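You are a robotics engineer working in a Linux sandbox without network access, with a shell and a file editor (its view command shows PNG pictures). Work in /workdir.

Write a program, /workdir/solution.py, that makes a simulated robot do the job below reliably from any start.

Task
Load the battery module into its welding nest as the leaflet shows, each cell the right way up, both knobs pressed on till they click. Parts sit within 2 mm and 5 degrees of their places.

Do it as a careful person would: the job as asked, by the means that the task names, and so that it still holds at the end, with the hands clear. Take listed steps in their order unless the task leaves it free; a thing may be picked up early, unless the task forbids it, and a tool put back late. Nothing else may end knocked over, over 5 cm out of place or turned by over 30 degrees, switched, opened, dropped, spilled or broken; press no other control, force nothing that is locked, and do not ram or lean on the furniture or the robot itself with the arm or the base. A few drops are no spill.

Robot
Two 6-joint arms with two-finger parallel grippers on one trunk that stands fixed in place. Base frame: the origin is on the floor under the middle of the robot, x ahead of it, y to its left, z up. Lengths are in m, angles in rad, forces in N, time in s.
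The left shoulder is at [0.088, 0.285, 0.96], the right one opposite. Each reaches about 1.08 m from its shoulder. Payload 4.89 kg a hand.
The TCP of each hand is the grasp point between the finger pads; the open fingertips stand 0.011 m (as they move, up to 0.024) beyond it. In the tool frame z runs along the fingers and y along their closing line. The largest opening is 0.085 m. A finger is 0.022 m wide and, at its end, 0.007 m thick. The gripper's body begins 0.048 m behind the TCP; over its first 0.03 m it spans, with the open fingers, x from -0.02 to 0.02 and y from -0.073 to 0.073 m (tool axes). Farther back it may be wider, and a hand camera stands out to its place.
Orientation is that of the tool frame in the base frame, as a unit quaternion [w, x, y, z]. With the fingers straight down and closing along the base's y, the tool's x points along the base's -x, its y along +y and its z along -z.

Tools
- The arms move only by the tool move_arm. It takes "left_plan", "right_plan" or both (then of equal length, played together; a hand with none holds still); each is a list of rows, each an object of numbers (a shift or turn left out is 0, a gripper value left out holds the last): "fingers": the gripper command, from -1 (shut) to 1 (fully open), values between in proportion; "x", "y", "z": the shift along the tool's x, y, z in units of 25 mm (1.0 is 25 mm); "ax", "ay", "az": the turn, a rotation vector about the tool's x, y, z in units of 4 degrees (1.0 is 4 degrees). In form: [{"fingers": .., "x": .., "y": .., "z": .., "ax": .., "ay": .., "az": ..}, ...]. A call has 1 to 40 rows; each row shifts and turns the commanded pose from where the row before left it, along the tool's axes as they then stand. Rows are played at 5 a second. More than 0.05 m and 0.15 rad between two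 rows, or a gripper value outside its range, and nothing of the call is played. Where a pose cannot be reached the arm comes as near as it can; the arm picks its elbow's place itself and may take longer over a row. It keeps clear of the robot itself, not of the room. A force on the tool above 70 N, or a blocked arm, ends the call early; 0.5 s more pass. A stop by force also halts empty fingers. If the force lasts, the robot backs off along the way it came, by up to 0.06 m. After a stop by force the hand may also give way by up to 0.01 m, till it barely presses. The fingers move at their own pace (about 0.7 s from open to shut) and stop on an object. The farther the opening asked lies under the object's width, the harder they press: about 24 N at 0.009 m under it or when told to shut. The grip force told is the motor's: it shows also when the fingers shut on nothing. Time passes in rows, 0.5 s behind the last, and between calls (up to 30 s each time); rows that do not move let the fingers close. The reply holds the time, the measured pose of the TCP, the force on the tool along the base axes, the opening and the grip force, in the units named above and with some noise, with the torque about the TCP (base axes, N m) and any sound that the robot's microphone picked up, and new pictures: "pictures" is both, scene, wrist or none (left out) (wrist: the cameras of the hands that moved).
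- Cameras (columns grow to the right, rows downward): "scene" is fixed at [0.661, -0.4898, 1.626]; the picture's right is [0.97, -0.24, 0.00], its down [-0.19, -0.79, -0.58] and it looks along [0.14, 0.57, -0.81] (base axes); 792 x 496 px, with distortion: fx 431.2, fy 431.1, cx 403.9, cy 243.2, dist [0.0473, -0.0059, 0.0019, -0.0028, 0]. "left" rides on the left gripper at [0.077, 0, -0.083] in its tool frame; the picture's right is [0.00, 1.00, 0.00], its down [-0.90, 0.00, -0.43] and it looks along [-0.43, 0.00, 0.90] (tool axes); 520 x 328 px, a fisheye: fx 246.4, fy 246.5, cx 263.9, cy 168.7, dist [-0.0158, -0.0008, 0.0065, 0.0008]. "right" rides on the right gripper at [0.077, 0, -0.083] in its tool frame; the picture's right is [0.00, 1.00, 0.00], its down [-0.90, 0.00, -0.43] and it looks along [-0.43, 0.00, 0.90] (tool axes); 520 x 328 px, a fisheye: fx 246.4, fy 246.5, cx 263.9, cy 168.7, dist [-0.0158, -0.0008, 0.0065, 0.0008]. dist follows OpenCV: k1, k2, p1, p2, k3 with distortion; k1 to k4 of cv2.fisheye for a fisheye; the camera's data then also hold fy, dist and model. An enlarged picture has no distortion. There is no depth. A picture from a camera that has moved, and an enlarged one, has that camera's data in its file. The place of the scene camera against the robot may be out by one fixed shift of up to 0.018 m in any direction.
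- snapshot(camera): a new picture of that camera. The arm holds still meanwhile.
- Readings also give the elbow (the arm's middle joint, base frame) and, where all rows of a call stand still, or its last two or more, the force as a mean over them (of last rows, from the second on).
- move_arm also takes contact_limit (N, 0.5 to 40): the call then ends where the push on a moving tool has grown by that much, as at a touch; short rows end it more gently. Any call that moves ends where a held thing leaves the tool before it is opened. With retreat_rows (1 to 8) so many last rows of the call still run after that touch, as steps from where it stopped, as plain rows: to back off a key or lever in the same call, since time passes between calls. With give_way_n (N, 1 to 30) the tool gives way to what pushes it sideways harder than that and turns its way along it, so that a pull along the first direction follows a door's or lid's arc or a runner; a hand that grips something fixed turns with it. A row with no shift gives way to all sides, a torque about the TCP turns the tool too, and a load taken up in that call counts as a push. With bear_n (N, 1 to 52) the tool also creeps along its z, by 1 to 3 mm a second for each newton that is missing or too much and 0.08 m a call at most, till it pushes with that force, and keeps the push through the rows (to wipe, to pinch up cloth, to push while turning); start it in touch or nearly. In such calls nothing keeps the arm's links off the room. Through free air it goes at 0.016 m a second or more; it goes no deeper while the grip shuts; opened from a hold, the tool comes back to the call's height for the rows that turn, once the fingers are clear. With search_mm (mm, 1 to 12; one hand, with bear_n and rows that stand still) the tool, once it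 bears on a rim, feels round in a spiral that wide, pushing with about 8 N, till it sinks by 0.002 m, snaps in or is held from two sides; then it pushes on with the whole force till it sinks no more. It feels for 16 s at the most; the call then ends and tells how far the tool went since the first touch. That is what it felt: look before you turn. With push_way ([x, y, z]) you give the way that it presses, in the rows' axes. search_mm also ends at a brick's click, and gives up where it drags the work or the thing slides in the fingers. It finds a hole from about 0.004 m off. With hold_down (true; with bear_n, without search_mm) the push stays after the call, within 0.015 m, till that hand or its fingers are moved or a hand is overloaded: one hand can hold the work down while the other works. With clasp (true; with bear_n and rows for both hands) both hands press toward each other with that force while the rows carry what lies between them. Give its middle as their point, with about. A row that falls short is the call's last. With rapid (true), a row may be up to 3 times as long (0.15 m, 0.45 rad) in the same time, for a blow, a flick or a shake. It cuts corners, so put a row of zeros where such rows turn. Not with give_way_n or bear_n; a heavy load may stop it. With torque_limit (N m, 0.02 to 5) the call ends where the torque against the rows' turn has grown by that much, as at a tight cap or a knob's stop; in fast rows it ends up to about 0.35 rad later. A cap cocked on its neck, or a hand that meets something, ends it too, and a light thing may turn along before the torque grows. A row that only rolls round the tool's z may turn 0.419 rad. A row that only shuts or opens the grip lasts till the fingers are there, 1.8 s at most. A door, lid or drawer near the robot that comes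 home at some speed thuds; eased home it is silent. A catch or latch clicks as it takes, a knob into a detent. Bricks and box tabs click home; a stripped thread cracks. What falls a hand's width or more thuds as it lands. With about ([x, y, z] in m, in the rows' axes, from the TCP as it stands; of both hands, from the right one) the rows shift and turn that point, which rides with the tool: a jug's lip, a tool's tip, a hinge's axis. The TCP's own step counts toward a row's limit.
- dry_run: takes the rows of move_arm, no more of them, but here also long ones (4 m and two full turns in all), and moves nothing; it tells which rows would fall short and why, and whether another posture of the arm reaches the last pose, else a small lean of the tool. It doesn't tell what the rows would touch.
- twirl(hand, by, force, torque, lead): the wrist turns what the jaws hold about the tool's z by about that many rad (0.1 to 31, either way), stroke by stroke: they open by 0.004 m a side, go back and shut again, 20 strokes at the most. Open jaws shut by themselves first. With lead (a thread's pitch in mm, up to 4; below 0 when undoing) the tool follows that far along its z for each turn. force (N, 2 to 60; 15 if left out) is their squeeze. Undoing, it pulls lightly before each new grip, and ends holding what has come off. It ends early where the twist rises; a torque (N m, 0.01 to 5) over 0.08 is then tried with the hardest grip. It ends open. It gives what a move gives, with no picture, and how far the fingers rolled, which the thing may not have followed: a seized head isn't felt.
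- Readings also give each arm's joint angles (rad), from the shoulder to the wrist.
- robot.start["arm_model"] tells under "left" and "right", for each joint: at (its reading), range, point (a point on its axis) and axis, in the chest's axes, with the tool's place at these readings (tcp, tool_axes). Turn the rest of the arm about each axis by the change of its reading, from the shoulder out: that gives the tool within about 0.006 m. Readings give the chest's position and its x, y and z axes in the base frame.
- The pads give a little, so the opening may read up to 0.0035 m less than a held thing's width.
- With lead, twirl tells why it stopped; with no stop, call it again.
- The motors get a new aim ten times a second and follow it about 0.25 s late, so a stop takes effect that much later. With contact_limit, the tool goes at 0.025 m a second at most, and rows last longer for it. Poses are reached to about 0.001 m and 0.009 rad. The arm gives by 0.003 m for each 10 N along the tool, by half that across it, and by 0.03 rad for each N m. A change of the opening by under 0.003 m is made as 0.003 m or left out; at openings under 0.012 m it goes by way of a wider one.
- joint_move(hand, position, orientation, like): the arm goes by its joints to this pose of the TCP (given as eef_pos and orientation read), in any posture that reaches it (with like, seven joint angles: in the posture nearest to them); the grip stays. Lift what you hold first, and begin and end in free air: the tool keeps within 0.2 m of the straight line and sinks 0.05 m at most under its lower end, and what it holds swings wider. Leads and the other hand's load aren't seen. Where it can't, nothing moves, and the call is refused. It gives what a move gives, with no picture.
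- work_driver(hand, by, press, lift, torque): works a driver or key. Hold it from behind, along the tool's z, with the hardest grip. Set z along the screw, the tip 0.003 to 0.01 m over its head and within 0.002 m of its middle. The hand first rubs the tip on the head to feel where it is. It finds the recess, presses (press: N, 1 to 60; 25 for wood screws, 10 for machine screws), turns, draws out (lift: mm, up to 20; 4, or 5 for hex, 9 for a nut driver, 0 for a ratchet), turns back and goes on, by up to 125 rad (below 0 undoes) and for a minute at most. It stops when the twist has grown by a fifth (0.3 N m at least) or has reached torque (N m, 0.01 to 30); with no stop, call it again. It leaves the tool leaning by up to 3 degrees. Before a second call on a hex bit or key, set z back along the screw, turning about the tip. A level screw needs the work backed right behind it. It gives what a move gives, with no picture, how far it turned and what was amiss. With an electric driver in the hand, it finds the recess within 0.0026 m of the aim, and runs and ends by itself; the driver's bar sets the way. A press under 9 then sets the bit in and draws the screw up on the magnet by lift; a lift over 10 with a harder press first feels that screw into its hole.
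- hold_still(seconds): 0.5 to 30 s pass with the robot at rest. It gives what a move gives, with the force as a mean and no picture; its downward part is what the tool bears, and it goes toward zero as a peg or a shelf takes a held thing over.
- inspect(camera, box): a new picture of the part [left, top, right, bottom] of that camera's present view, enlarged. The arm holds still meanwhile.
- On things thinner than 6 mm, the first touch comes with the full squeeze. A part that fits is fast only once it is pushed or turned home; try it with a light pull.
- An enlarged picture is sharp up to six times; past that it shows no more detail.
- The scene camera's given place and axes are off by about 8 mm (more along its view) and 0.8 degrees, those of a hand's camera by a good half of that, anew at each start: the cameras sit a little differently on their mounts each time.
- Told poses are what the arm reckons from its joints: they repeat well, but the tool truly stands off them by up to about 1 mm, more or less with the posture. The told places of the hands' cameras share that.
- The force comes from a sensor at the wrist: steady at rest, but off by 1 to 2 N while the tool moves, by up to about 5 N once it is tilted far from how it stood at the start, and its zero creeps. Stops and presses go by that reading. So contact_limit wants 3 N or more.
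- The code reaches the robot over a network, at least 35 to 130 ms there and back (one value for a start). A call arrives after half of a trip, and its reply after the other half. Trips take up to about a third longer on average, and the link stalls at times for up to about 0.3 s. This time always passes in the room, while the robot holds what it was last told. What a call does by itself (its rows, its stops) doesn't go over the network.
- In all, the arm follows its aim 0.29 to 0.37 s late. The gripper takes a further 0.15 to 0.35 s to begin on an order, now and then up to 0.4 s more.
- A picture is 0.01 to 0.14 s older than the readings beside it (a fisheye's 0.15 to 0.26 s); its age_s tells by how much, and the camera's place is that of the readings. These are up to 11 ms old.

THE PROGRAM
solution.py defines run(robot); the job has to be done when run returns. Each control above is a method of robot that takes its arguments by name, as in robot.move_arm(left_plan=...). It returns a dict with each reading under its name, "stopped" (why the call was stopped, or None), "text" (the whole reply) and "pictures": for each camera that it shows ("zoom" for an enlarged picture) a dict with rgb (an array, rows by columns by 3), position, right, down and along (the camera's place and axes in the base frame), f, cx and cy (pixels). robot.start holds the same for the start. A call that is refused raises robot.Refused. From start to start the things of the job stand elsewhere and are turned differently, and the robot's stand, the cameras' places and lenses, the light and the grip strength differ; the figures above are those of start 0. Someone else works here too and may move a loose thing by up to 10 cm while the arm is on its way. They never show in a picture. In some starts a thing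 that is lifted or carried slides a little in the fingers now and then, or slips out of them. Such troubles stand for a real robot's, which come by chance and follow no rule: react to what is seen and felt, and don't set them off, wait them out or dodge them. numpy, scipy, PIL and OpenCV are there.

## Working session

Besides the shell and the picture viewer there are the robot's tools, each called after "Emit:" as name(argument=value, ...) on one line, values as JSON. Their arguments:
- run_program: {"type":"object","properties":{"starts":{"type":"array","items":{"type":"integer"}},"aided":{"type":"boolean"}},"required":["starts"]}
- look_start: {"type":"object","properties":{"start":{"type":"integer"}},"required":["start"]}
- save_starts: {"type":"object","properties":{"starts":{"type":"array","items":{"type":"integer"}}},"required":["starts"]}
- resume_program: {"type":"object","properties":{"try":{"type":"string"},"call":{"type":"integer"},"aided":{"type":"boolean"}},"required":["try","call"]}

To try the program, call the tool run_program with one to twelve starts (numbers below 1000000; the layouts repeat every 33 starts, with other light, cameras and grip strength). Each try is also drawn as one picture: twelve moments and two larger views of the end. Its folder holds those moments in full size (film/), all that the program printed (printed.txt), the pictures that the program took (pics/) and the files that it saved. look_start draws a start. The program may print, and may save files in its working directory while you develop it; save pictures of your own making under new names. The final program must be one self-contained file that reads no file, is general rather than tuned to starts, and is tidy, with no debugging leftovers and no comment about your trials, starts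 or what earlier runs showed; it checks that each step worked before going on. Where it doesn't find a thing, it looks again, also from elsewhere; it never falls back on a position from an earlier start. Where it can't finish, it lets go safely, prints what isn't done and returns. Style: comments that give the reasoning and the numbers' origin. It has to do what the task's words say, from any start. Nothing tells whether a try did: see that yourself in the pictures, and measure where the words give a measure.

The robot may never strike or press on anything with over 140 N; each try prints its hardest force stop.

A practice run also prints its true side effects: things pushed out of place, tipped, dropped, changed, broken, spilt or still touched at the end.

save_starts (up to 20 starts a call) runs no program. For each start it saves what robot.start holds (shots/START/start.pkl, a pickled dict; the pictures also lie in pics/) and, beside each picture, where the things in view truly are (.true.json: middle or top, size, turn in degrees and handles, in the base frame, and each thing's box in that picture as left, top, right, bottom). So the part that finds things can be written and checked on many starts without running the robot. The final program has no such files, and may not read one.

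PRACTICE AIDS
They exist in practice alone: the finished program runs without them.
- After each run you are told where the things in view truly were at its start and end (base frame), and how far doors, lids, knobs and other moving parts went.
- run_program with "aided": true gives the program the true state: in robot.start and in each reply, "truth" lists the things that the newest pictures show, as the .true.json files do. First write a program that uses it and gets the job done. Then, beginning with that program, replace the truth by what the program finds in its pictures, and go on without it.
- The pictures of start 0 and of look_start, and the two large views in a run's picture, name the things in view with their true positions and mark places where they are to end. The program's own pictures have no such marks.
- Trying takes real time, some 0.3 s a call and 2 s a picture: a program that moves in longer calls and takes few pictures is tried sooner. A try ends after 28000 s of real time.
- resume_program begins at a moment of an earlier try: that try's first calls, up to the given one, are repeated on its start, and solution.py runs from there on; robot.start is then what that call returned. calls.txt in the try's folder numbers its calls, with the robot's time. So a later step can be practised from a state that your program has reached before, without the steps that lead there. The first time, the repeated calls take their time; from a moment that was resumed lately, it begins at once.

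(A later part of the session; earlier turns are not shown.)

Emit:
run_program(starts=[137,138,139,140,141,142,143,144,145,146,147,148])

```text
start 137: the program ran to its end; ended at 1081 s after 462 calls; force stops 0; side effects: none; picture: runs/046_start137/film.png
truly, at the start (base frame, m): insulating plate middle [0.696, -0.29, 0.752], turned -93.0 degrees; lower cell frame middle [0.973, -0.398, 0.775], turned 155.0 degrees; upper cell frame middle [0.914, -0.168, 0.748], turned 52.0 degrees; battery cell middle [0.708, 0.376, 0.775], turned 76.0 degrees; battery cell middle [0.955, 0.326, 0.775], turned -62.0 degrees; battery cell middle [0.828, 0.287, 0.775], turned -90.0 degrees; battery cell middle [0.961, 0.18, 0.775], turned -170.0 degrees; battery cell middle [0.828, 0.235, 0.775], turned -90.0 degrees; battery cell middle [0.882, 0.235, 0.775], turned -90.0 degrees; battery cell middle [0.743, 0.195, 0.775], turned 164.0 degrees; battery cell middle [0.882, 0.183, 0.775], turned -90.0 degrees; battery cell middle [0.8, 0.092, 0.775], turned 166.0 degrees; battery cell middle [0.876, 0.093, 0.775], turned -152.0 degrees; bridge bus bar middle [0.725, 0.281, 0.746], turned 43.0 degrees; bridge bus bar middle [0.662, 0.026, 0.746], turned -134.0 degrees; terminal bus bar middle [0.612, -0.11, 0.746], turned 92.0 degrees
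truly, at the end (base frame, m): insulating plate middle [0.835, -0.04, 0.757], turned 90.0 degrees; lower cell frame middle [0.835, -0.04, 0.788], turned -90.0 degrees; upper cell frame middle [0.835, -0.04, 0.825], turned -90.0 degrees; battery cell middle [0.848, 0.012, 0.794], turned 32.0 degrees; battery cell middle [0.848, -0.014, 0.794], turned 2.0 degrees; battery cell middle [0.848, -0.066, 0.794], turned -15.0 degrees; battery cell middle [0.822, -0.092, 0.794], turned 155.0 degrees; battery cell middle [0.822, 0.012, 0.794], turned -45.0 degrees; battery cell middle [0.822, -0.014, 0.794], turned -9.0 degrees; battery cell middle [0.848, -0.092, 0.794], turned -166.0 degrees; battery cell middle [0.822, -0.04, 0.794], turned -113.0 degrees; battery cell middle [0.848, -0.04, 0.794], turned -119.0 degrees; battery cell middle [0.822, -0.066, 0.794], turned 48.0 degrees; bridge bus bar middle [0.835, -0.001, 0.835], turned 90.0 degrees; bridge bus bar middle [0.835, -0.053, 0.835], turned -90.0 degrees; terminal bus bar middle [0.835, -0.092, 0.835], turned -90.0 degrees
Trying again: the bridge bus bar slipped out of the fingers
Trying again: the bridge bus bar slipped out of the fingers
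The module is loaded and both knobs have clicked.

start 138: the program ran to its end; ended at 1130 s after 527 calls; force stops 0; side effects: none; picture: runs/046_start138/film.png
truly, at the start (base frame, m): insulating plate middle [0.731, -0.428, 0.752], turned -92.0 degrees; lower cell frame middle [0.933, -0.325, 0.776], turned -98.0 degrees; upper cell frame middle [0.826, -0.41, 0.758], turned -90.0 degrees; battery cell middle [0.828, 0.239, 0.775], turned -90.0 degrees; battery cell middle [1.024, 0.262, 0.775], turned 57.0 degrees; battery cell middle [0.828, 0.187, 0.775], turned -90.0 degrees; battery cell middle [0.882, 0.187, 0.775], turned -90.0 degrees; battery cell middle [0.828, 0.135, 0.775], turned -90.0 degrees; battery cell middle [0.882, 0.135, 0.775], turned -90.0 degrees; battery cell middle [0.828, 0.083, 0.775], turned -90.0 degrees; battery cell middle [0.882, 0.083, 0.775], turned -90.0 degrees; battery cell middle [0.781, -0.016, 0.775], turned -112.0 degrees; battery cell middle [0.882, 0.031, 0.775], turned -90.0 degrees; bridge bus bar middle [0.735, -0.149, 0.746], turned 37.0 degrees; bridge bus bar middle [0.634, -0.088, 0.746], turned -67.0 degrees; terminal bus bar middle [1.017, 0.027, 0.746], turned 70.0 degrees
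truly, at the end (base frame, m): insulating plate middle [0.835, -0.14, 0.757], turned -90.0 degrees; lower cell frame middle [0.835, -0.14, 0.788], turned -90.0 degrees; upper cell frame middle [0.835, -0.14, 0.825], turned -90.0 degrees; battery cell middle [0.848, -0.114, 0.794], turned -45.0 degrees; battery cell middle [0.822, -0.192, 0.794], turned 30.0 degrees; battery cell middle [0.848, -0.166, 0.794], turned -45.0 degrees; battery cell middle [0.822, -0.114, 0.794], turned -80.0 degrees; battery cell middle [0.822, -0.088, 0.794], turned -95.0 degrees; battery cell middle [0.822, -0.166, 0.794], turned 45.0 degrees; battery cell middle [0.848, -0.14, 0.794], turned -75.0 degrees; battery cell middle [0.822, -0.14, 0.794], turned -81.0 degrees; battery cell middle [0.848, -0.088, 0.794], turned -112.0 degrees; battery cell middle [0.848, -0.192, 0.794], turned 135.0 degrees; bridge bus bar middle [0.836, -0.153, 0.835], turned -90.0 degrees; bridge bus bar middle [0.835, -0.101, 0.835], turned -90.0 degrees; terminal bus bar middle [0.834, -0.193, 0.835], turned -90.0 degrees
Trying again: the terminal bus bar slipped out of the fingers
Trying again: the bridge bus bar slipped out of the fingers
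Trying again: the bridge bus bar slipped out of the fingers
Trying again: the knob slipped out of the fingers
The module is loaded and both knobs have clicked.

start 139: the program ran to its end; ended at 1217 s after 556 calls; force stops 0; side effects: none; picture: runs/046_start139/film.png
truly, at the start (base frame, m): insulating plate middle [0.72, -0.29, 0.752], turned -89.0 degrees; lower cell frame middle [0.955, -0.376, 0.778], turned 81.0 degrees; upper cell frame middle [0.831, -0.31, 0.758], turned -93.0 degrees; battery cell middle [0.828, 0.339, 0.775], turned -90.0 degrees; battery cell middle [0.882, 0.339, 0.775], turned -90.0 degrees; battery cell middle [0.828, 0.287, 0.775], turned -90.0 degrees; battery cell middle [0.882, 0.287, 0.775], turned -90.0 degrees; battery cell middle [0.828, 0.235, 0.775], turned -90.0 degrees; battery cell middle [0.882, 0.235, 0.775], turned -90.0 degrees; battery cell middle [0.828, 0.183, 0.775], turned -90.0 degrees; battery cell middle [0.926, 0.186, 0.775], turned 155.0 degrees; battery cell middle [0.828, 0.131, 0.775], turned -90.0 degrees; battery cell middle [0.882, 0.131, 0.775], turned -90.0 degrees; bridge bus bar middle [0.629, -0.172, 0.746], turned 128.0 degrees; bridge bus bar middle [0.674, 0.014, 0.746], turned -62.0 degrees; terminal bus bar middle [0.72, 0.182, 0.746], turned -102.0 degrees
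truly, at the end (base frame, m): insulating plate middle [0.835, -0.04, 0.757], turned 90.0 degrees; lower cell frame middle [0.835, -0.04, 0.788], turned 90.0 degrees; upper cell frame middle [0.835, -0.04, 0.825], turned -90.0 degrees; battery cell middle [0.848, 0.012, 0.794], turned -136.0 degrees; battery cell middle [0.848, -0.014, 0.794], turned -60.0 degrees; battery cell middle [0.848, -0.066, 0.794], turned -15.0 degrees; battery cell middle [0.822, -0.014, 0.794], turned -8.0 degrees; battery cell middle [0.822, 0.012, 0.794], turned -45.0 degrees; battery cell middle [0.822, -0.04, 0.794], turned -113.0 degrees; battery cell middle [0.848, -0.092, 0.794], turned -60.0 degrees; battery cell middle [0.822, -0.066, 0.794], turned 101.0 degrees; battery cell middle [0.848, -0.04, 0.794], turned -45.0 degrees; battery cell middle [0.822, -0.092, 0.794], turned -114.0 degrees; bridge bus bar middle [0.835, -0.002, 0.835], turned 90.0 degrees; bridge bus bar middle [0.836, -0.053, 0.835], turned -90.0 degrees; terminal bus bar middle [0.835, -0.092, 0.835], turned -90.0 degrees
Trying again: the insulating plate slipped out of the fingers
Trying again: the terminal bus bar slipped out of the fingers
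Trying again: the bridge bus bar slipped out of the fingers
Trying again: the bridge bus bar slipped out of the fingers
The module is loaded and both knobs have clicked.

start 140: the program ran to its end; ended at 613 s after 183 calls; force stops 0; side effects: none; picture: runs/046_start140/film.png
truly, at the start (base frame, m): insulating plate middle [0.688, -0.312, 0.752], turned -89.0 degrees; lower cell frame middle [1.075, -0.335, 0.769], turned 104.0 degrees; upper cell frame middle [0.87, -0.345, 0.758], turned -89.0 degrees; battery cell middle [0.828, 0.339, 0.775], turned -90.0 degrees; battery cell middle [0.882, 0.339, 0.775], turned -90.0 degrees; battery cell middle [0.828, 0.287, 0.775], turned -90.0 degrees; battery cell middle [0.966, 0.265, 0.775], turned -162.0 degrees; battery cell middle [0.828, 0.235, 0.775], turned -90.0 degrees; battery cell middle [0.882, 0.235, 0.775], turned -90.0 degrees; battery cell middle [0.828, 0.183, 0.775], turned -90.0 degrees; battery cell middle [0.882, 0.183, 0.775], turned -90.0 degrees; battery cell middle [0.828, 0.131, 0.775], turned -90.0 degrees; battery cell middle [0.882, 0.131, 0.775], turned -90.0 degrees; bridge bus bar middle [0.698, 0.135, 0.746], turned 88.0 degrees; bridge bus bar middle [0.718, -0.042, 0.746], turned -120.0 degrees; terminal bus bar middle [0.916, -0.183, 0.746], turned -132.0 degrees
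truly, at the end (base frame, m): insulating plate middle [0.835, -0.04, 0.757], turned 90.0 degrees; lower cell frame middle [0.873, -0.113, 0.84], turned -128.0 degrees; upper cell frame middle [0.87, -0.345, 0.758], turned -89.0 degrees; battery cell middle [0.828, 0.339, 0.775], turned -90.0 degrees; battery cell middle [0.882, 0.339, 0.775], turned -90.0 degrees; battery cell middle [0.828, 0.287, 0.775], turned -90.0 degrees; battery cell middle [0.966, 0.265, 0.775], turned -162.0 degrees; battery cell middle [0.828, 0.235, 0.775], turned -90.0 degrees; battery cell middle [0.882, 0.235, 0.775], turned -90.0 degrees; battery cell middle [0.828, 0.183, 0.775], turned -90.0 degrees; battery cell middle [0.882, 0.183, 0.775], turned -90.0 degrees; battery cell middle [0.828, 0.131, 0.775], turned -90.0 degrees; battery cell middle [0.882, 0.131, 0.775], turned -90.0 degrees; bridge bus bar middle [0.698, 0.135, 0.746], turned 88.0 degrees; bridge bus bar middle [0.718, -0.042, 0.746], turned -120.0 degrees; terminal bus bar middle [0.916, -0.183, 0.746], turned -132.0 degrees
Trying again: the lower cell frame slipped out of the fingers
Trying again: no lower cell frame was found

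start 141: the program ran to its end; ended at 1406 s after 628 calls; force stops 0; side effects: none; picture: runs/046_start141/film.png
truly, at the start (base frame, m): insulating plate middle [0.774, -0.308, 0.752], turned -90.0 degrees; lower cell frame middle [0.692, -0.333, 0.769], turned -91.0 degrees; upper cell frame middle [0.876, -0.31, 0.758], turned -90.0 degrees; battery cell middle [0.878, 0.339, 0.775], turned -90.0 degrees; battery cell middle [0.943, 0.374, 0.775], turned 103.0 degrees; battery cell middle [0.878, 0.287, 0.775], turned -90.0 degrees; battery cell middle [0.932, 0.287, 0.775], turned -90.0 degrees; battery cell middle [0.878, 0.235, 0.775], turned -90.0 degrees; battery cell middle [0.932, 0.235, 0.775], turned -90.0 degrees; battery cell middle [0.878, 0.183, 0.775], turned -90.0 degrees; battery cell middle [0.932, 0.183, 0.775], turned -90.0 degrees; battery cell middle [0.807, -0.02, 0.775], turned 24.0 degrees; battery cell middle [0.932, 0.131, 0.775], turned -90.0 degrees; bridge bus bar middle [0.769, 0.092, 0.746], turned -139.0 degrees; bridge bus bar middle [0.792, 0.192, 0.746], turned -80.0 degrees; terminal bus bar middle [0.782, -0.175, 0.746], turned -117.0 degrees
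truly, at the end (base frame, m): insulating plate middle [0.885, -0.04, 0.757], turned 90.0 degrees; lower cell frame middle [0.885, -0.04, 0.788], turned -90.0 degrees; upper cell frame middle [0.885, -0.04, 0.825], turned -90.0 degrees; battery cell middle [0.898, 0.012, 0.794], turned -135.0 degrees; battery cell middle [0.898, -0.014, 0.794], turned 47.0 degrees; battery cell middle [0.898, -0.066, 0.794], turned -94.0 degrees; battery cell middle [0.872, -0.014, 0.794], turned -58.0 degrees; battery cell middle [0.872, 0.012, 0.794], turned -50.0 degrees; battery cell middle [0.872, -0.04, 0.794], turned -126.0 degrees; battery cell middle [0.898, -0.092, 0.794], turned -60.0 degrees; battery cell middle [0.872, -0.066, 0.794], turned -134.0 degrees; battery cell middle [0.898, -0.04, 0.794], turned -5.0 degrees; battery cell middle [0.872, -0.092, 0.794], turned -115.0 degrees; bridge bus bar middle [0.885, -0.002, 0.835], turned -90.0 degrees; bridge bus bar middle [0.884, -0.054, 0.835], turned -90.0 degrees; terminal bus bar middle [0.885, -0.093, 0.835], turned -90.0 degrees
Trying again: the lower cell frame slipped out of the fingers
Trying again: the battery cell slipped out of the fingers
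Trying again: the bridge bus bar slipped out of the fingers
Trying again: the bridge bus bar doesn't go in
Trying again: the knob slipped out of the fingers
The module is loaded and both knobs have clicked.

start 142: the program ran to its end; ended at 1261 s after 546 calls; force stops 0; side effects: none; picture: runs/046_start142/film.png
truly, at the start (base frame, m): insulating plate middle [0.69, -0.395, 0.752], turned -91.0 degrees; lower cell frame middle [0.99, -0.398, 0.777], turned -43.0 degrees; upper cell frame middle [0.826, -0.36, 0.758], turned -90.0 degrees; battery cell middle [0.791, 0.284, 0.775], turned 58.0 degrees; battery cell middle [0.945, 0.334, 0.775], turned -9.0 degrees; battery cell middle [0.828, 0.237, 0.775], turned -90.0 degrees; battery cell middle [0.882, 0.237, 0.775], turned -90.0 degrees; battery cell middle [0.828, 0.185, 0.775], turned -90.0 degrees; battery cell middle [0.882, 0.185, 0.775], turned -90.0 degrees; battery cell middle [0.828, 0.133, 0.775], turned -90.0 degrees; battery cell middle [0.882, 0.133, 0.775], turned -90.0 degrees; battery cell middle [0.796, 0.031, 0.775], turned 58.0 degrees; battery cell middle [0.882, 0.081, 0.775], turned -90.0 degrees; bridge bus bar middle [0.941, -0.07, 0.746], turned -90.0 degrees; bridge bus bar middle [0.655, 0.019, 0.746], turned -6.0 degrees; terminal bus bar middle [0.766, -0.114, 0.746], turned -12.0 degrees
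truly, at the end (base frame, m): insulating plate middle [0.835, -0.09, 0.757], turned -90.0 degrees; lower cell frame middle [0.835, -0.09, 0.788], turned 90.0 degrees; upper cell frame middle [0.835, -0.09, 0.825], turned -90.0 degrees; battery cell middle [0.848, -0.116, 0.794], turned -179.0 degrees; battery cell middle [0.848, -0.064, 0.794], turned -52.0 degrees; battery cell middle [0.822, -0.038, 0.794], turned -45.0 degrees; battery cell middle [0.822, -0.064, 0.794], turned -8.0 degrees; battery cell middle [0.822, -0.09, 0.794], turned -114.0 degrees; battery cell middle [0.822, -0.142, 0.794], turned -5.0 degrees; battery cell middle [0.848, -0.142, 0.794], turned -60.0 degrees; battery cell middle [0.822, -0.116, 0.794], turned 0.0 degrees; battery cell middle [0.848, -0.09, 0.794], turned 43.0 degrees; battery cell middle [0.848, -0.038, 0.794], turned -75.0 degrees; bridge bus bar middle [0.835, -0.103, 0.835], turned -90.0 degrees; bridge bus bar middle [0.834, -0.052, 0.835], turned 90.0 degrees; terminal bus bar middle [0.835, -0.143, 0.835], turned -90.0 degrees
Trying again: the battery cell slipped out of the fingers
Trying again: the knob slipped out of the fingers
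The module is loaded and both knobs have clicked.

start 143: the program ran to its end; ended at 1421 s after 573 calls; force stops 0; side effects: none; picture: runs/046_start143/film.png
truly, at the start (base frame, m): insulating plate middle [0.748, -0.36, 0.752], turned -91.0 degrees; lower cell frame middle [0.915, -0.45, 0.776], turned -100.0 degrees; upper cell frame middle [0.826, -0.36, 0.758], turned -90.0 degrees; battery cell middle [0.828, 0.289, 0.775], turned -90.0 degrees; battery cell middle [0.882, 0.289, 0.775], turned -90.0 degrees; battery cell middle [0.828, 0.237, 0.775], turned -90.0 degrees; battery cell middle [0.916, 0.233, 0.775], turned -59.0 degrees; battery cell middle [0.828, 0.185, 0.775], turned -90.0 degrees; battery cell middle [0.972, 0.179, 0.775], turned -37.0 degrees; battery cell middle [0.828, 0.133, 0.775], turned -90.0 degrees; battery cell middle [0.882, 0.133, 0.775], turned -90.0 degrees; battery cell middle [0.828, 0.081, 0.775], turned -90.0 degrees; battery cell middle [0.882, 0.081, 0.775], turned -90.0 degrees; bridge bus bar middle [0.945, 0.056, 0.746], turned -111.0 degrees; bridge bus bar middle [0.912, -0.169, 0.746], turned 172.0 degrees; terminal bus bar middle [0.706, -0.127, 0.746], turned -21.0 degrees
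truly, at the end (base frame, m): insulating plate middle [0.835, -0.09, 0.757], turned -90.0 degrees; lower cell frame middle [0.835, -0.09, 0.788], turned -90.0 degrees; upper cell frame middle [0.835, -0.09, 0.825], turned -90.0 degrees; battery cell middle [0.848, -0.064, 0.794], turned -15.0 degrees; battery cell middle [0.848, -0.116, 0.794], turned -30.0 degrees; battery cell middle [0.822, -0.038, 0.794], turned -46.0 degrees; battery cell middle [0.822, -0.064, 0.794], turned -126.0 degrees; battery cell middle [0.848, -0.142, 0.794], turned -45.0 degrees; battery cell middle [0.822, -0.116, 0.794], turned -59.0 degrees; battery cell middle [0.848, -0.09, 0.794], turned -45.0 degrees; battery cell middle [0.822, -0.09, 0.794], turned -113.0 degrees; battery cell middle [0.848, -0.038, 0.794], turned -75.0 degrees; battery cell middle [0.822, -0.142, 0.794], turned -136.0 degrees; bridge bus bar middle [0.945, 0.056, 0.746], turned -111.0 degrees; bridge bus bar middle [0.912, -0.169, 0.746], turned 172.0 degrees; terminal bus bar middle [0.71, -0.127, 0.746], turned -21.0 degrees
Trying again: the battery cell slipped out of the fingers
Trying again: the battery cell is no longer where it was
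Trying again: the terminal bus bar slipped out of the fingers

start 144: the program ran to its end; ended at 1431 s after 603 calls; force stops 0; side effects: none; picture: runs/046_start144/film.png
truly, at the start (base frame, m): insulating plate middle [0.781, -0.293, 0.752], turned -90.0 degrees; lower cell frame middle [1.007, -0.325, 0.779], turned -85.0 degrees; upper cell frame middle [0.876, -0.31, 0.758], turned -90.0 degrees; battery cell middle [0.84, 0.339, 0.775], turned 123.0 degrees; battery cell middle [0.906, 0.381, 0.775], turned 154.0 degrees; battery cell middle [0.878, 0.287, 0.775], turned -90.0 degrees; battery cell middle [0.932, 0.287, 0.775], turned -90.0 degrees; battery cell middle [0.878, 0.235, 0.775], turned -90.0 degrees; battery cell middle [0.932, 0.235, 0.775], turned -90.0 degrees; battery cell middle [0.878, 0.183, 0.775], turned -90.0 degrees; battery cell middle [0.932, 0.183, 0.775], turned -90.0 degrees; battery cell middle [0.857, 0.092, 0.775], turned -89.0 degrees; battery cell middle [0.932, 0.131, 0.775], turned -90.0 degrees; bridge bus bar middle [0.732, -0.001, 0.746], turned 49.0 degrees; bridge bus bar middle [0.774, 0.221, 0.746], turned 131.0 degrees; terminal bus bar middle [0.743, -0.104, 0.746], turned -100.0 degrees
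truly, at the end (base frame, m): insulating plate middle [0.885, -0.04, 0.757], turned 90.0 degrees; lower cell frame middle [0.885, -0.04, 0.788], turned 90.0 degrees; upper cell frame middle [0.885, -0.04, 0.825], turned -90.0 degrees; battery cell middle [0.898, 0.012, 0.794], turned 78.0 degrees; battery cell middle [0.898, -0.014, 0.794], turned 41.0 degrees; battery cell middle [0.898, -0.066, 0.794], turned -60.0 degrees; battery cell middle [0.872, -0.014, 0.794], turned -54.0 degrees; battery cell middle [0.872, 0.012, 0.794], turned -51.0 degrees; battery cell middle [0.872, -0.04, 0.794], turned -142.0 degrees; battery cell middle [0.898, -0.092, 0.794], turned -60.0 degrees; battery cell middle [0.872, -0.066, 0.794], turned -134.0 degrees; battery cell middle [0.872, -0.092, 0.794], turned -100.0 degrees; bridge bus bar middle [0.885, -0.001, 0.835], turned -90.0 degrees; bridge bus bar middle [0.885, -0.053, 0.835], turned 90.0 degrees; terminal bus bar middle [0.885, -0.093, 0.835], turned -90.0 degrees; welding mask middle [0.885, -0.04, 0.841], turned 90.0 degrees
Trying again: the lower cell frame slipped out of the fingers
Trying again: the welding mask slipped out of the fingers
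Trying again: the knob slipped out of the fingers
Trying again: the knob slipped out of the fingers
Trying again: the fingers missed the knob
The module is loaded and both knobs have clicked.

start 145: the program ran to its end; ended at 1184 s after 431 calls; force stops 0; side effects: cell on the floor; picture: runs/046_start145/film.png
truly, at the start (base frame, m): insulating plate middle [0.731, -0.277, 0.752], turned -93.0 degrees; lower cell frame middle [1.003, -0.309, 0.774], turned -51.0 degrees; upper cell frame middle [0.817, -0.242, 0.758], turned -94.0 degrees; battery cell middle [0.797, 0.419, 0.775], turned -53.0 degrees; battery cell middle [1.005, 0.299, 0.775], turned 21.0 degrees; battery cell middle [0.828, 0.337, 0.775], turned -90.0 degrees; battery cell middle [0.882, 0.337, 0.775], turned -90.0 degrees; battery cell middle [0.828, 0.285, 0.775], turned -90.0 degrees; battery cell middle [0.882, 0.285, 0.775], turned -90.0 degrees; battery cell middle [0.828, 0.233, 0.775], turned -90.0 degrees; battery cell middle [0.954, 0.107, 0.775], turned 6.0 degrees; battery cell middle [0.74, 0.162, 0.775], turned 172.0 degrees; battery cell middle [0.882, 0.181, 0.775], turned -90.0 degrees; bridge bus bar middle [0.735, 0.084, 0.746], turned 170.0 degrees; bridge bus bar middle [0.628, -0.209, 0.746], turned -69.0 degrees; terminal bus bar middle [0.667, -0.057, 0.746], turned -124.0 degrees
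truly, at the end (base frame, m): insulating plate middle [0.835, 0.01, 0.757], turned 90.0 degrees; lower cell frame middle [0.835, 0.01, 0.788], turned -90.0 degrees; upper cell frame middle [0.817, -0.242, 0.758], turned -94.0 degrees; battery cell middle [0.848, 0.062, 0.794], turned -98.0 degrees; battery cell middle [0.688, 0.571, 0.011], turned 13.0 degrees; battery cell middle [0.848, -0.016, 0.794], turned -29.0 degrees; battery cell middle [0.848, 0.036, 0.794], turned -92.0 degrees; battery cell middle [0.848, -0.042, 0.794], turned -150.0 degrees; battery cell middle [0.822, 0.036, 0.794], turned 179.0 degrees; battery cell middle [0.822, 0.01, 0.794], turned -10.0 degrees; battery cell middle [0.822, -0.016, 0.794], turned -110.0 degrees; battery cell middle [0.848, 0.01, 0.794], turned 172.0 degrees; battery cell middle [0.822, 0.062, 0.794], turned 173.0 degrees; bridge bus bar middle [0.735, 0.084, 0.746], turned 170.0 degrees; bridge bus bar middle [0.628, -0.209, 0.746], turned -69.0 degrees; terminal bus bar middle [0.667, -0.057, 0.746], turned -124.0 degrees
Trying again: the battery cell slipped out of the fingers
Trying again: no battery cell was found

start 146: the program ran to its end; ended at 1306 s after 571 calls; force stops 0; side effects: none; picture: runs/046_start146/film.png
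truly, at the start (base frame, m): insulating plate middle [0.733, -0.377, 0.752], turned -91.0 degrees; lower cell frame middle [0.949, -0.358, 0.779], turned 78.0 degrees; upper cell frame middle [0.834, -0.447, 0.755], turned -84.0 degrees; battery cell middle [0.828, 0.289, 0.775], turned -90.0 degrees; battery cell middle [0.888, 0.325, 0.775], turned 112.0 degrees; battery cell middle [0.828, 0.237, 0.775], turned -90.0 degrees; battery cell middle [0.882, 0.237, 0.775], turned -90.0 degrees; battery cell middle [0.828, 0.185, 0.775], turned -90.0 degrees; battery cell middle [0.882, 0.185, 0.775], turned -90.0 degrees; battery cell middle [0.828, 0.133, 0.775], turned -90.0 degrees; battery cell middle [0.953, 0.084, 0.775], turned 46.0 degrees; battery cell middle [0.828, 0.081, 0.775], turned -90.0 degrees; battery cell middle [0.882, 0.081, 0.775], turned -90.0 degrees; bridge bus bar middle [0.748, -0.096, 0.746], turned -116.0 degrees; bridge bus bar middle [0.64, 0.019, 0.746], turned -63.0 degrees; terminal bus bar middle [0.905, -0.115, 0.746], turned 13.0 degrees
truly, at the end (base frame, m): insulating plate middle [0.835, -0.09, 0.757], turned -90.0 degrees; lower cell frame middle [0.835, -0.09, 0.788], turned 90.0 degrees; upper cell frame middle [0.835, -0.09, 0.825], turned -90.0 degrees; battery cell middle [0.848, -0.116, 0.794], turned 0.0 degrees; battery cell middle [0.848, -0.064, 0.794], turned -82.0 degrees; battery cell middle [0.822, -0.038, 0.794], turned -39.0 degrees; battery cell middle [0.822, -0.064, 0.794], turned -9.0 degrees; battery cell middle [0.822, -0.09, 0.794], turned -114.0 degrees; battery cell middle [0.822, -0.116, 0.794], turned -82.0 degrees; battery cell middle [0.848, -0.09, 0.794], turned -60.0 degrees; battery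 cell middle [0.822, -0.142, 0.794], turned 34.0 degrees; battery cell middle [0.848, -0.038, 0.794], turned -90.0 degrees; battery cell middle [0.848, -0.142, 0.794], turned 165.0 degrees; bridge bus bar middle [0.835, -0.103, 0.835], turned -90.0 degrees; bridge bus bar middle [0.835, -0.051, 0.835], turned -90.0 degrees; terminal bus bar middle [0.835, -0.143, 0.835], turned -90.0 degrees
Trying again: the terminal bus bar slipped out of the fingers
Trying again: the battery cell slipped out of the fingers
Trying again: the bridge bus bar slipped out of the fingers
Trying again: the knob slipped out of the fingers
The module is loaded and both knobs have clicked.

start 147: the program ran to its end; ended at 1340 s after 488 calls; force stops 0; side effects: cell is still touched; picture: runs/046_start147/film.png
truly, at the start (base frame, m): insulating plate middle [0.743, -0.135, 0.75], turned -86.0 degrees; lower cell frame middle [0.967, -0.269, 0.778], turned -8.0 degrees; upper cell frame middle [0.824, -0.19, 0.758], turned -89.0 degrees; battery cell middle [0.828, 0.439, 0.775], turned -90.0 degrees; battery cell middle [0.933, 0.427, 0.775], turned 43.0 degrees; battery cell middle [0.828, 0.387, 0.775], turned -90.0 degrees; battery cell middle [0.882, 0.387, 0.775], turned -90.0 degrees; battery cell middle [0.828, 0.335, 0.775], turned -90.0 degrees; battery cell middle [0.882, 0.335, 0.775], turned -90.0 degrees; battery cell middle [0.828, 0.283, 0.775], turned -90.0 degrees; battery cell middle [0.882, 0.283, 0.775], turned -90.0 degrees; battery cell middle [0.658, 0.096, 0.775], turned 177.0 degrees; battery cell middle [0.882, 0.231, 0.775], turned -90.0 degrees; bridge bus bar middle [0.709, 0.11, 0.746], turned 0.0 degrees; bridge bus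 bar middle [0.913, 0.001, 0.746], turned 77.0 degrees; terminal bus bar middle [0.973, -0.123, 0.746], turned -163.0 degrees
truly, at the end (base frame, m): insulating plate middle [0.835, 0.06, 0.757], turned -90.0 degrees; lower cell frame middle [0.835, 0.06, 0.788], turned 90.0 degrees; upper cell frame middle [0.837, -0.197, 0.758], turned -100.0 degrees; battery cell middle [0.848, 0.112, 0.794], turned -135.0 degrees; battery cell middle [0.848, 0.086, 0.794], turned 113.0 degrees; battery cell middle [0.848, 0.06, 0.794], turned -165.0 degrees; battery cell middle [0.848, 0.034, 0.794], turned -119.0 degrees; battery cell middle [0.822, 0.112, 0.794], turned -64.0 degrees; battery cell middle [0.734, -0.019, 0.864], turned -42.0 degrees; battery cell middle [0.822, 0.086, 0.794], turned -89.0 degrees; battery cell middle [0.822, 0.06, 0.794], turned -36.0 degrees; battery cell middle [0.848, 0.008, 0.794], turned 162.0 degrees; battery cell middle [0.822, 0.034, 0.794], turned 11.0 degrees; bridge bus bar middle [0.709, 0.11, 0.746], turned 0.0 degrees; bridge bus bar middle [0.713, 0.041, 0.746], turned 90.0 degrees; terminal bus bar middle [0.892, -0.127, 0.741], turned -173.0 degrees
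Trying again: the terminal bus bar slipped out of the fingers
Trying again: the terminal bus bar slipped out of the fingers
Trying again: the battery cell slipped out of the fingers
Trying again: the battery cell slipped out of the fingers
Trying again: the fingers missed the battery cell

start 148: the program ran to its end; ended at 1373 s after 554 calls; force stops 0; side effects: none; picture: runs/046_start148/film.png
truly, at the start (base frame, m): insulating plate middle [0.74, -0.329, 0.752], turned -93.0 degrees; lower cell frame middle [1.027, -0.383, 0.769], turned -114.0 degrees; upper cell frame middle [0.839, -0.294, 0.758], turned -92.0 degrees; battery cell middle [0.828, 0.339, 0.775], turned -90.0 degrees; battery cell middle [0.93, 0.222, 0.775], turned 115.0 degrees; battery cell middle [0.828, 0.287, 0.775], turned -90.0 degrees; battery cell middle [0.977, 0.219, 0.775], turned -10.0 degrees; battery cell middle [0.828, 0.235, 0.775], turned -90.0 degrees; battery cell middle [0.882, 0.235, 0.775], turned -90.0 degrees; battery cell middle [0.828, 0.183, 0.775], turned -90.0 degrees; battery cell middle [0.882, 0.183, 0.775], turned -90.0 degrees; battery cell middle [0.752, 0.07, 0.775], turned 96.0 degrees; battery cell middle [0.882, 0.131, 0.775], turned -90.0 degrees; bridge bus bar middle [0.753, 0.01, 0.746], turned 150.0 degrees; bridge bus bar middle [0.662, -0.082, 0.746], turned -159.0 degrees; terminal bus bar middle [0.934, -0.188, 0.746], turned -135.0 degrees
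truly, at the end (base frame, m): insulating plate middle [0.835, -0.04, 0.757], turned 90.0 degrees; lower cell frame middle [0.835, -0.04, 0.788], turned -90.0 degrees; upper cell frame middle [0.835, -0.04, 0.825], turned -90.0 degrees; battery cell middle [0.848, -0.014, 0.794], turned 106.0 degrees; battery cell middle [0.822, -0.014, 0.794], turned 54.0 degrees; battery cell middle [0.848, -0.04, 0.794], turned -153.0 degrees; battery cell middle [0.822, -0.066, 0.794], turned -79.0 degrees; battery cell middle [0.822, 0.012, 0.794], turned -45.0 degrees; battery cell middle [0.848, -0.066, 0.794], turned -58.0 degrees; battery cell middle [0.848, -0.092, 0.794], turned -61.0 degrees; battery cell middle [0.822, -0.04, 0.794], turned -115.0 degrees; battery cell middle [0.848, 0.012, 0.794], turned 51.0 degrees; battery cell middle [0.822, -0.092, 0.794], turned 177.0 degrees; bridge bus bar middle [0.835, -0.054, 0.835], turned 90.0 degrees; bridge bus bar middle [0.835, -0.001, 0.835], turned -90.0 degrees; terminal bus bar middle [0.835, -0.092, 0.835], turned -90.0 degrees
Trying again: the battery cell slipped out of the fingers
The module is loaded and both knobs have clicked.
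```

```bash
cd /workdir; for r in 140 143 145 147; do echo == $r; grep -a "FORCED\|MISHAP\|examine\|shove\|set down\|dev stop" runs/046_start$r/log.txt | grep -av "examined"| sed 's/ err \[[^]]*\]//; s/pics.*//; s/ moved \[[^]]*\]//'| cut -c1-130; tail -1 runs/046_start$r/log.txt | cut -c1-100; done; for r in 137 138 139 141 142 144 146 148; do tail -1 runs/046_start$r/log.txt | cut -c1-20; done
```

```text
== 140
 429 c71 t184 set down (718.0 -419.8 740.0) yaw 0.2 tilt 0.0 right G(82 11 57) pitch -37 heading 80 open 33 gap 0.0 cost 5.19+0.21
 494 c85 t221 FORCED DROP lower cell frame (836.4 -112.5 892.8) yaw 105.0 tilt 2.5
 497 c87 t224 MISHAP the lower cell frame slipped out of the fingers
1134 c111 t289 fit examine lower cell frame score 0.20 merit 0.20 n 949 (860.3 -110.2 844.3) yaw 87.1 tilt 122.5 
1224 c117 t333 fit examine lower cell frame score 0.23 merit 0.22 n 820 (851.4 -36.9 788.4) yaw -89.4 tilt 122.5 
2349 c152 t444 fit examine lower cell frame score 0.00 merit 0.00 n 0 (1126.0 -628.0 756.0) yaw -172.0 tilt 0.0 
2349 c152 t444 fit examine lower cell frame score 0.00 merit 0.00 n 0 (1128.7 -647.3 784.0) yaw -172.0 tilt 90.0 
2445 c159 t489 fit examine lower cell frame score 0.09 merit 0.09 n 880 (892.2 -36.6 738.8) yaw -89.6 tilt 1.4 
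2582 c165 t529 fit examine lower cell frame score 0.22 merit 0.21 n 736 (887.4 -49.2 785.0) yaw -90.5 tilt 104.7 
2582 c165 t529 MISHAP no lower cell frame was found
3123 c183 t613    l 10r  (520.9 450.7 1080.0) err [-0.9 0.7 0.0 | 0.34 0.11 -0.00] F [0.0, -0.7, -0.
== 143
 783 c182 t407 FORCED DROP battery cell (868.9 1.9 839.5) yaw 171.6 tilt 6.7
 785 c184 t409 MISHAP the battery cell slipped out of the fingers
 855 c208 t452 fit examine battery cell score 0.88 merit 0.88 n 368 (897.7 -47.5 751.1) yaw -74.8 tilt 90.1 
1311 c303 t678 shove (897.7 -47.5 750.5) yaw 17.0 tilt 90.0 to (906.7 -8.5 750.5) yaw 17.0 tilt 90.0 right
1574 c331 t763 fit examine battery cell score 0.86 merit 0.86 n 428 (900.1 -24.4 750.8) yaw -78.1 tilt 90.2 
1599 c331 t763 shove (900.1 -24.4 750.5) yaw 14.9 tilt 90.0 to (920.0 -59.1 750.5) yaw 14.9 tilt 90.0 left
1798 c361 t881 fit examine battery cell score 0.90 merit 0.90 n 428 (913.1 -69.0 750.9) yaw -75.2 tilt 90.1 
1847 c361 t881 shove (913.1 -69.0 750.5) yaw 15.7 tilt 90.0 to (923.0 -30.3 750.5) yaw 15.7 tilt 90.0 right
2012 c389 t968 fit examine battery cell score 0.91 merit 0.91 n 426 (912.0 -41.1 750.7) yaw 103.2 tilt 90.2 
2053 c392 t985 shove (912.0 -41.0 750.5) yaw -173.1 tilt 90.1 to (907.1 -1.3 750.5) yaw -173.1 tilt 90.1 right
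2156 c420 t1047 fit examine battery cell score 0.93 merit 0.93 n 400 (906.3 -9.0 750.2) yaw 105.3 tilt 90.1 
2236 c426 t1074 shove (906.4 -9.0 748.1) yaw -166.0 tilt 91.3 to (916.1 -47.8 748.1) yaw -166.0 tilt 91.3 left
2366 c455 t1143 fit examine battery cell score 0.88 merit 0.88 n 415 (908.7 -29.4 750.9) yaw 86.3 tilt 90.2 
2426 c462 t1176 set down (734.0 -15.2 750.5) yaw -0.1 tilt 90.0 right G(-11 3 35) pitch 10 heading -0 open 78 gap 0.0 cost 2.64+1.
2467 c469 t1196 MISHAP the battery cell is no longer where it was
2557 c493 t1248 fit examine battery cell score 0.95 merit 0.95 n 371 (722.1 -14.8 750.9) yaw -0.7 tilt 89.9 
2596 c498 t1269 set down (734.0 -70.2 740.0) yaw -60.1 tilt 0.0 right G(-16 -0 45) pitch -55 heading 120 open 33 gap 3.0 cost 0.20
2810 c546 t1368 FORCED DROP terminal bus bar (705.6 -126.1 791.3) yaw -20.9 tilt 0.6
2814 c548 t1370 MISHAP the terminal bus bar slipped out of the fingers
2899 c572 t1415 fit examine terminal bus bar score 0.99 merit 0.99 n 213 (709.4 -127.6 739.7) yaw -21.3 tilt 0.2 
2912 c573 t1421    r 11r  (716.1 -129.8 856.9) err [-0.1 0.4 -0.5 | -0.23 0.04 -0.06] F [1.2, -0.3, 
== 145
 418 c69 t180 set down (656.0 90.5 740.0) yaw 89.9 tilt 0.0 right G(81 6 58) pitch -20 heading 170 open 33 gap 0.0 cost 3.64+0.37
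1183 c268 t616 FORCED DROP battery cell (868.6 271.2 920.1) yaw -179.2 tilt 13.1
1185 c270 t618 MISHAP the battery cell slipped out of the fingers
1452 c294 t683 fit examine battery cell score 0.00 merit 0.00 n 322 (868.8 271.2 762.2) yaw -179.2 tilt 13.0 
1577 c301 t731 fit examine battery cell score 0.25 merit 0.25 n 338 (821.5 -14.1 852.7) yaw 53.6 tilt 177.3 
2164 c342 t874 fit examine battery cell score 0.96 merit 0.80 n 188 (954.0 108.5 740.8) yaw -0.0 tilt 0.2 
2165 c342 t874 fit examine battery cell score 0.00 merit 0.00 n 0 (1060.0 138.0 826.0) yaw 180.0 tilt 180.0 
2232 c348 t888 fit examine battery cell score 0.25 merit 0.25 n 330 (788.1 66.1 794.7) yaw 106.2 tilt 34.7 
2232 c348 t888 fit examine battery cell score 0.00 merit 0.00 n 0 (1056.0 108.0 826.0) yaw 180.0 tilt 180.0 
2368 c371 t971 MISHAP no battery cell was found
2619 c395 t1041 fit examine battery cell score 0.20 merit 0.20 n 276 (820.3 -38.7 780.1) yaw -80.2 tilt 5.3 
3000 c430 t1148 fit examine battery cell score 0.00 merit 0.00 n 0 (1060.0 136.0 826.0) yaw 180.0 tilt 180.0 
3000 c430 t1148 fit examine battery cell score 0.00 merit 0.00 n 0 (1056.0 108.0 826.0) yaw 180.0 tilt 180.0 
3035 c431 t1184    l 24r  (796.9 67.9 973.4) err [0.4 0.1 -0.2 | -0.23 -0.23 -0.00] F [-0.3, -0.3, 0
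== 147
 444 c47 t144 set down (714.0 41.0 740.0) yaw 90.4 tilt 0.0 left G(-0 5 30) pitch -15 heading -180 open 18 gap 0.0 cost 0.36+0.44
 494 c59 t175 set down (714.0 181.0 740.0) yaw -89.6 tilt 0.0 right G(13 0 30) pitch -20 heading -90 open 36 gap 0.0 cost 1.14+0.5
 496 c60 t176 FORCED DROP terminal bus bar (930.5 -51.7 825.3) yaw -148.3 tilt 1.1
 498 c62 t178 MISHAP the terminal bus bar slipped out of the fingers
 588 c86 t231 fit examine terminal bus bar score 0.98 merit 0.96 n 185 (872.2 -135.9 743.9) yaw 20.8 tilt 11.8 
 652 c91 t262 FORCED DROP terminal bus bar (875.0 -136.2 792.1) yaw 21.1 tilt 11.8
 654 c93 t264 MISHAP the terminal bus bar slipped out of the fingers
 777 c117 t334 fit examine terminal bus bar score 0.99 merit 0.99 n 223 (894.9 -122.9 746.1) yaw -174.1 tilt 151.1 
1517 c265 t702 MISHAP the battery cell slipped out of the fingers
1613 c289 t749 fit examine battery cell score 0.96 merit 0.81 n 212 (828.3 334.8 739.1) yaw 0.0 tilt 0.2 
1651 c296 t768 fit examine terminal bus bar score 1.00 merit 1.00 n 222 (895.0 -123.0 746.2) yaw -174.0 tilt 151.2 
1880 c326 t869 MISHAP the battery cell slipped out of the fingers
2017 c350 t924 fit examine upper cell frame score 0.89 merit 0.83 n 725 (836.4 -196.7 748.8) yaw -100.1 tilt 0.5 
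2037 c356 t936 fit examine battery cell score 0.91 merit 0.91 n 362 (933.2 -87.4 748.8) yaw -106.0 tilt 90.0 
2063 c362 t948 fit examine terminal bus bar score 0.99 merit 0.99 n 181 (895.8 -125.9 745.9) yaw -172.5 tilt 151.2 
2147 c367 t982 set down (733.7 -4.0 750.5) yaw -89.6 tilt 90.0 right G(-20 0 26) pitch -20 heading -90 open 33 gap 0.0 cost 1.06+0
2521 c444 t1175 MISHAP the fingers missed the battery cell
2714 c468 t1243 fit examine battery cell score 0.92 merit 0.92 n 350 (651.7 -92.8 749.2) yaw -82.0 tilt 89.9 
2767 c475 t1263 fit examine terminal bus bar score 0.38 merit 0.23 n 66 (695.7 110.0 744.5) yaw -0.7 tilt 151.8 
2817 c482 t1303 fit examine terminal bus bar score 0.95 merit 0.95 n 195 (895.7 -126.2 745.8) yaw -172.5 tilt 151.0 
2889 c487 t1334 set down (734.0 -19.0 740.0) yaw 45.4 tilt 0.0 right G(-16 -0 45) pitch -55 heading -135 open 33 gap 3.0 cost 0.20
2902 c488 t1340    r 24r  (722.8 -29.8 873.8) err [-0.5 0.4 -0.0 | -0.18 -0.34 -0.17] F [1.2, -3.1, 
2094 c462 t1081    l
2088 c527 t1130    l
2330 c556 t1217    l
2748 c628 t1406    l
2360 c546 t1261    l
2730 c603 t1431    l
2487 c571 t1306    l
2761 c554 t1372    l
```

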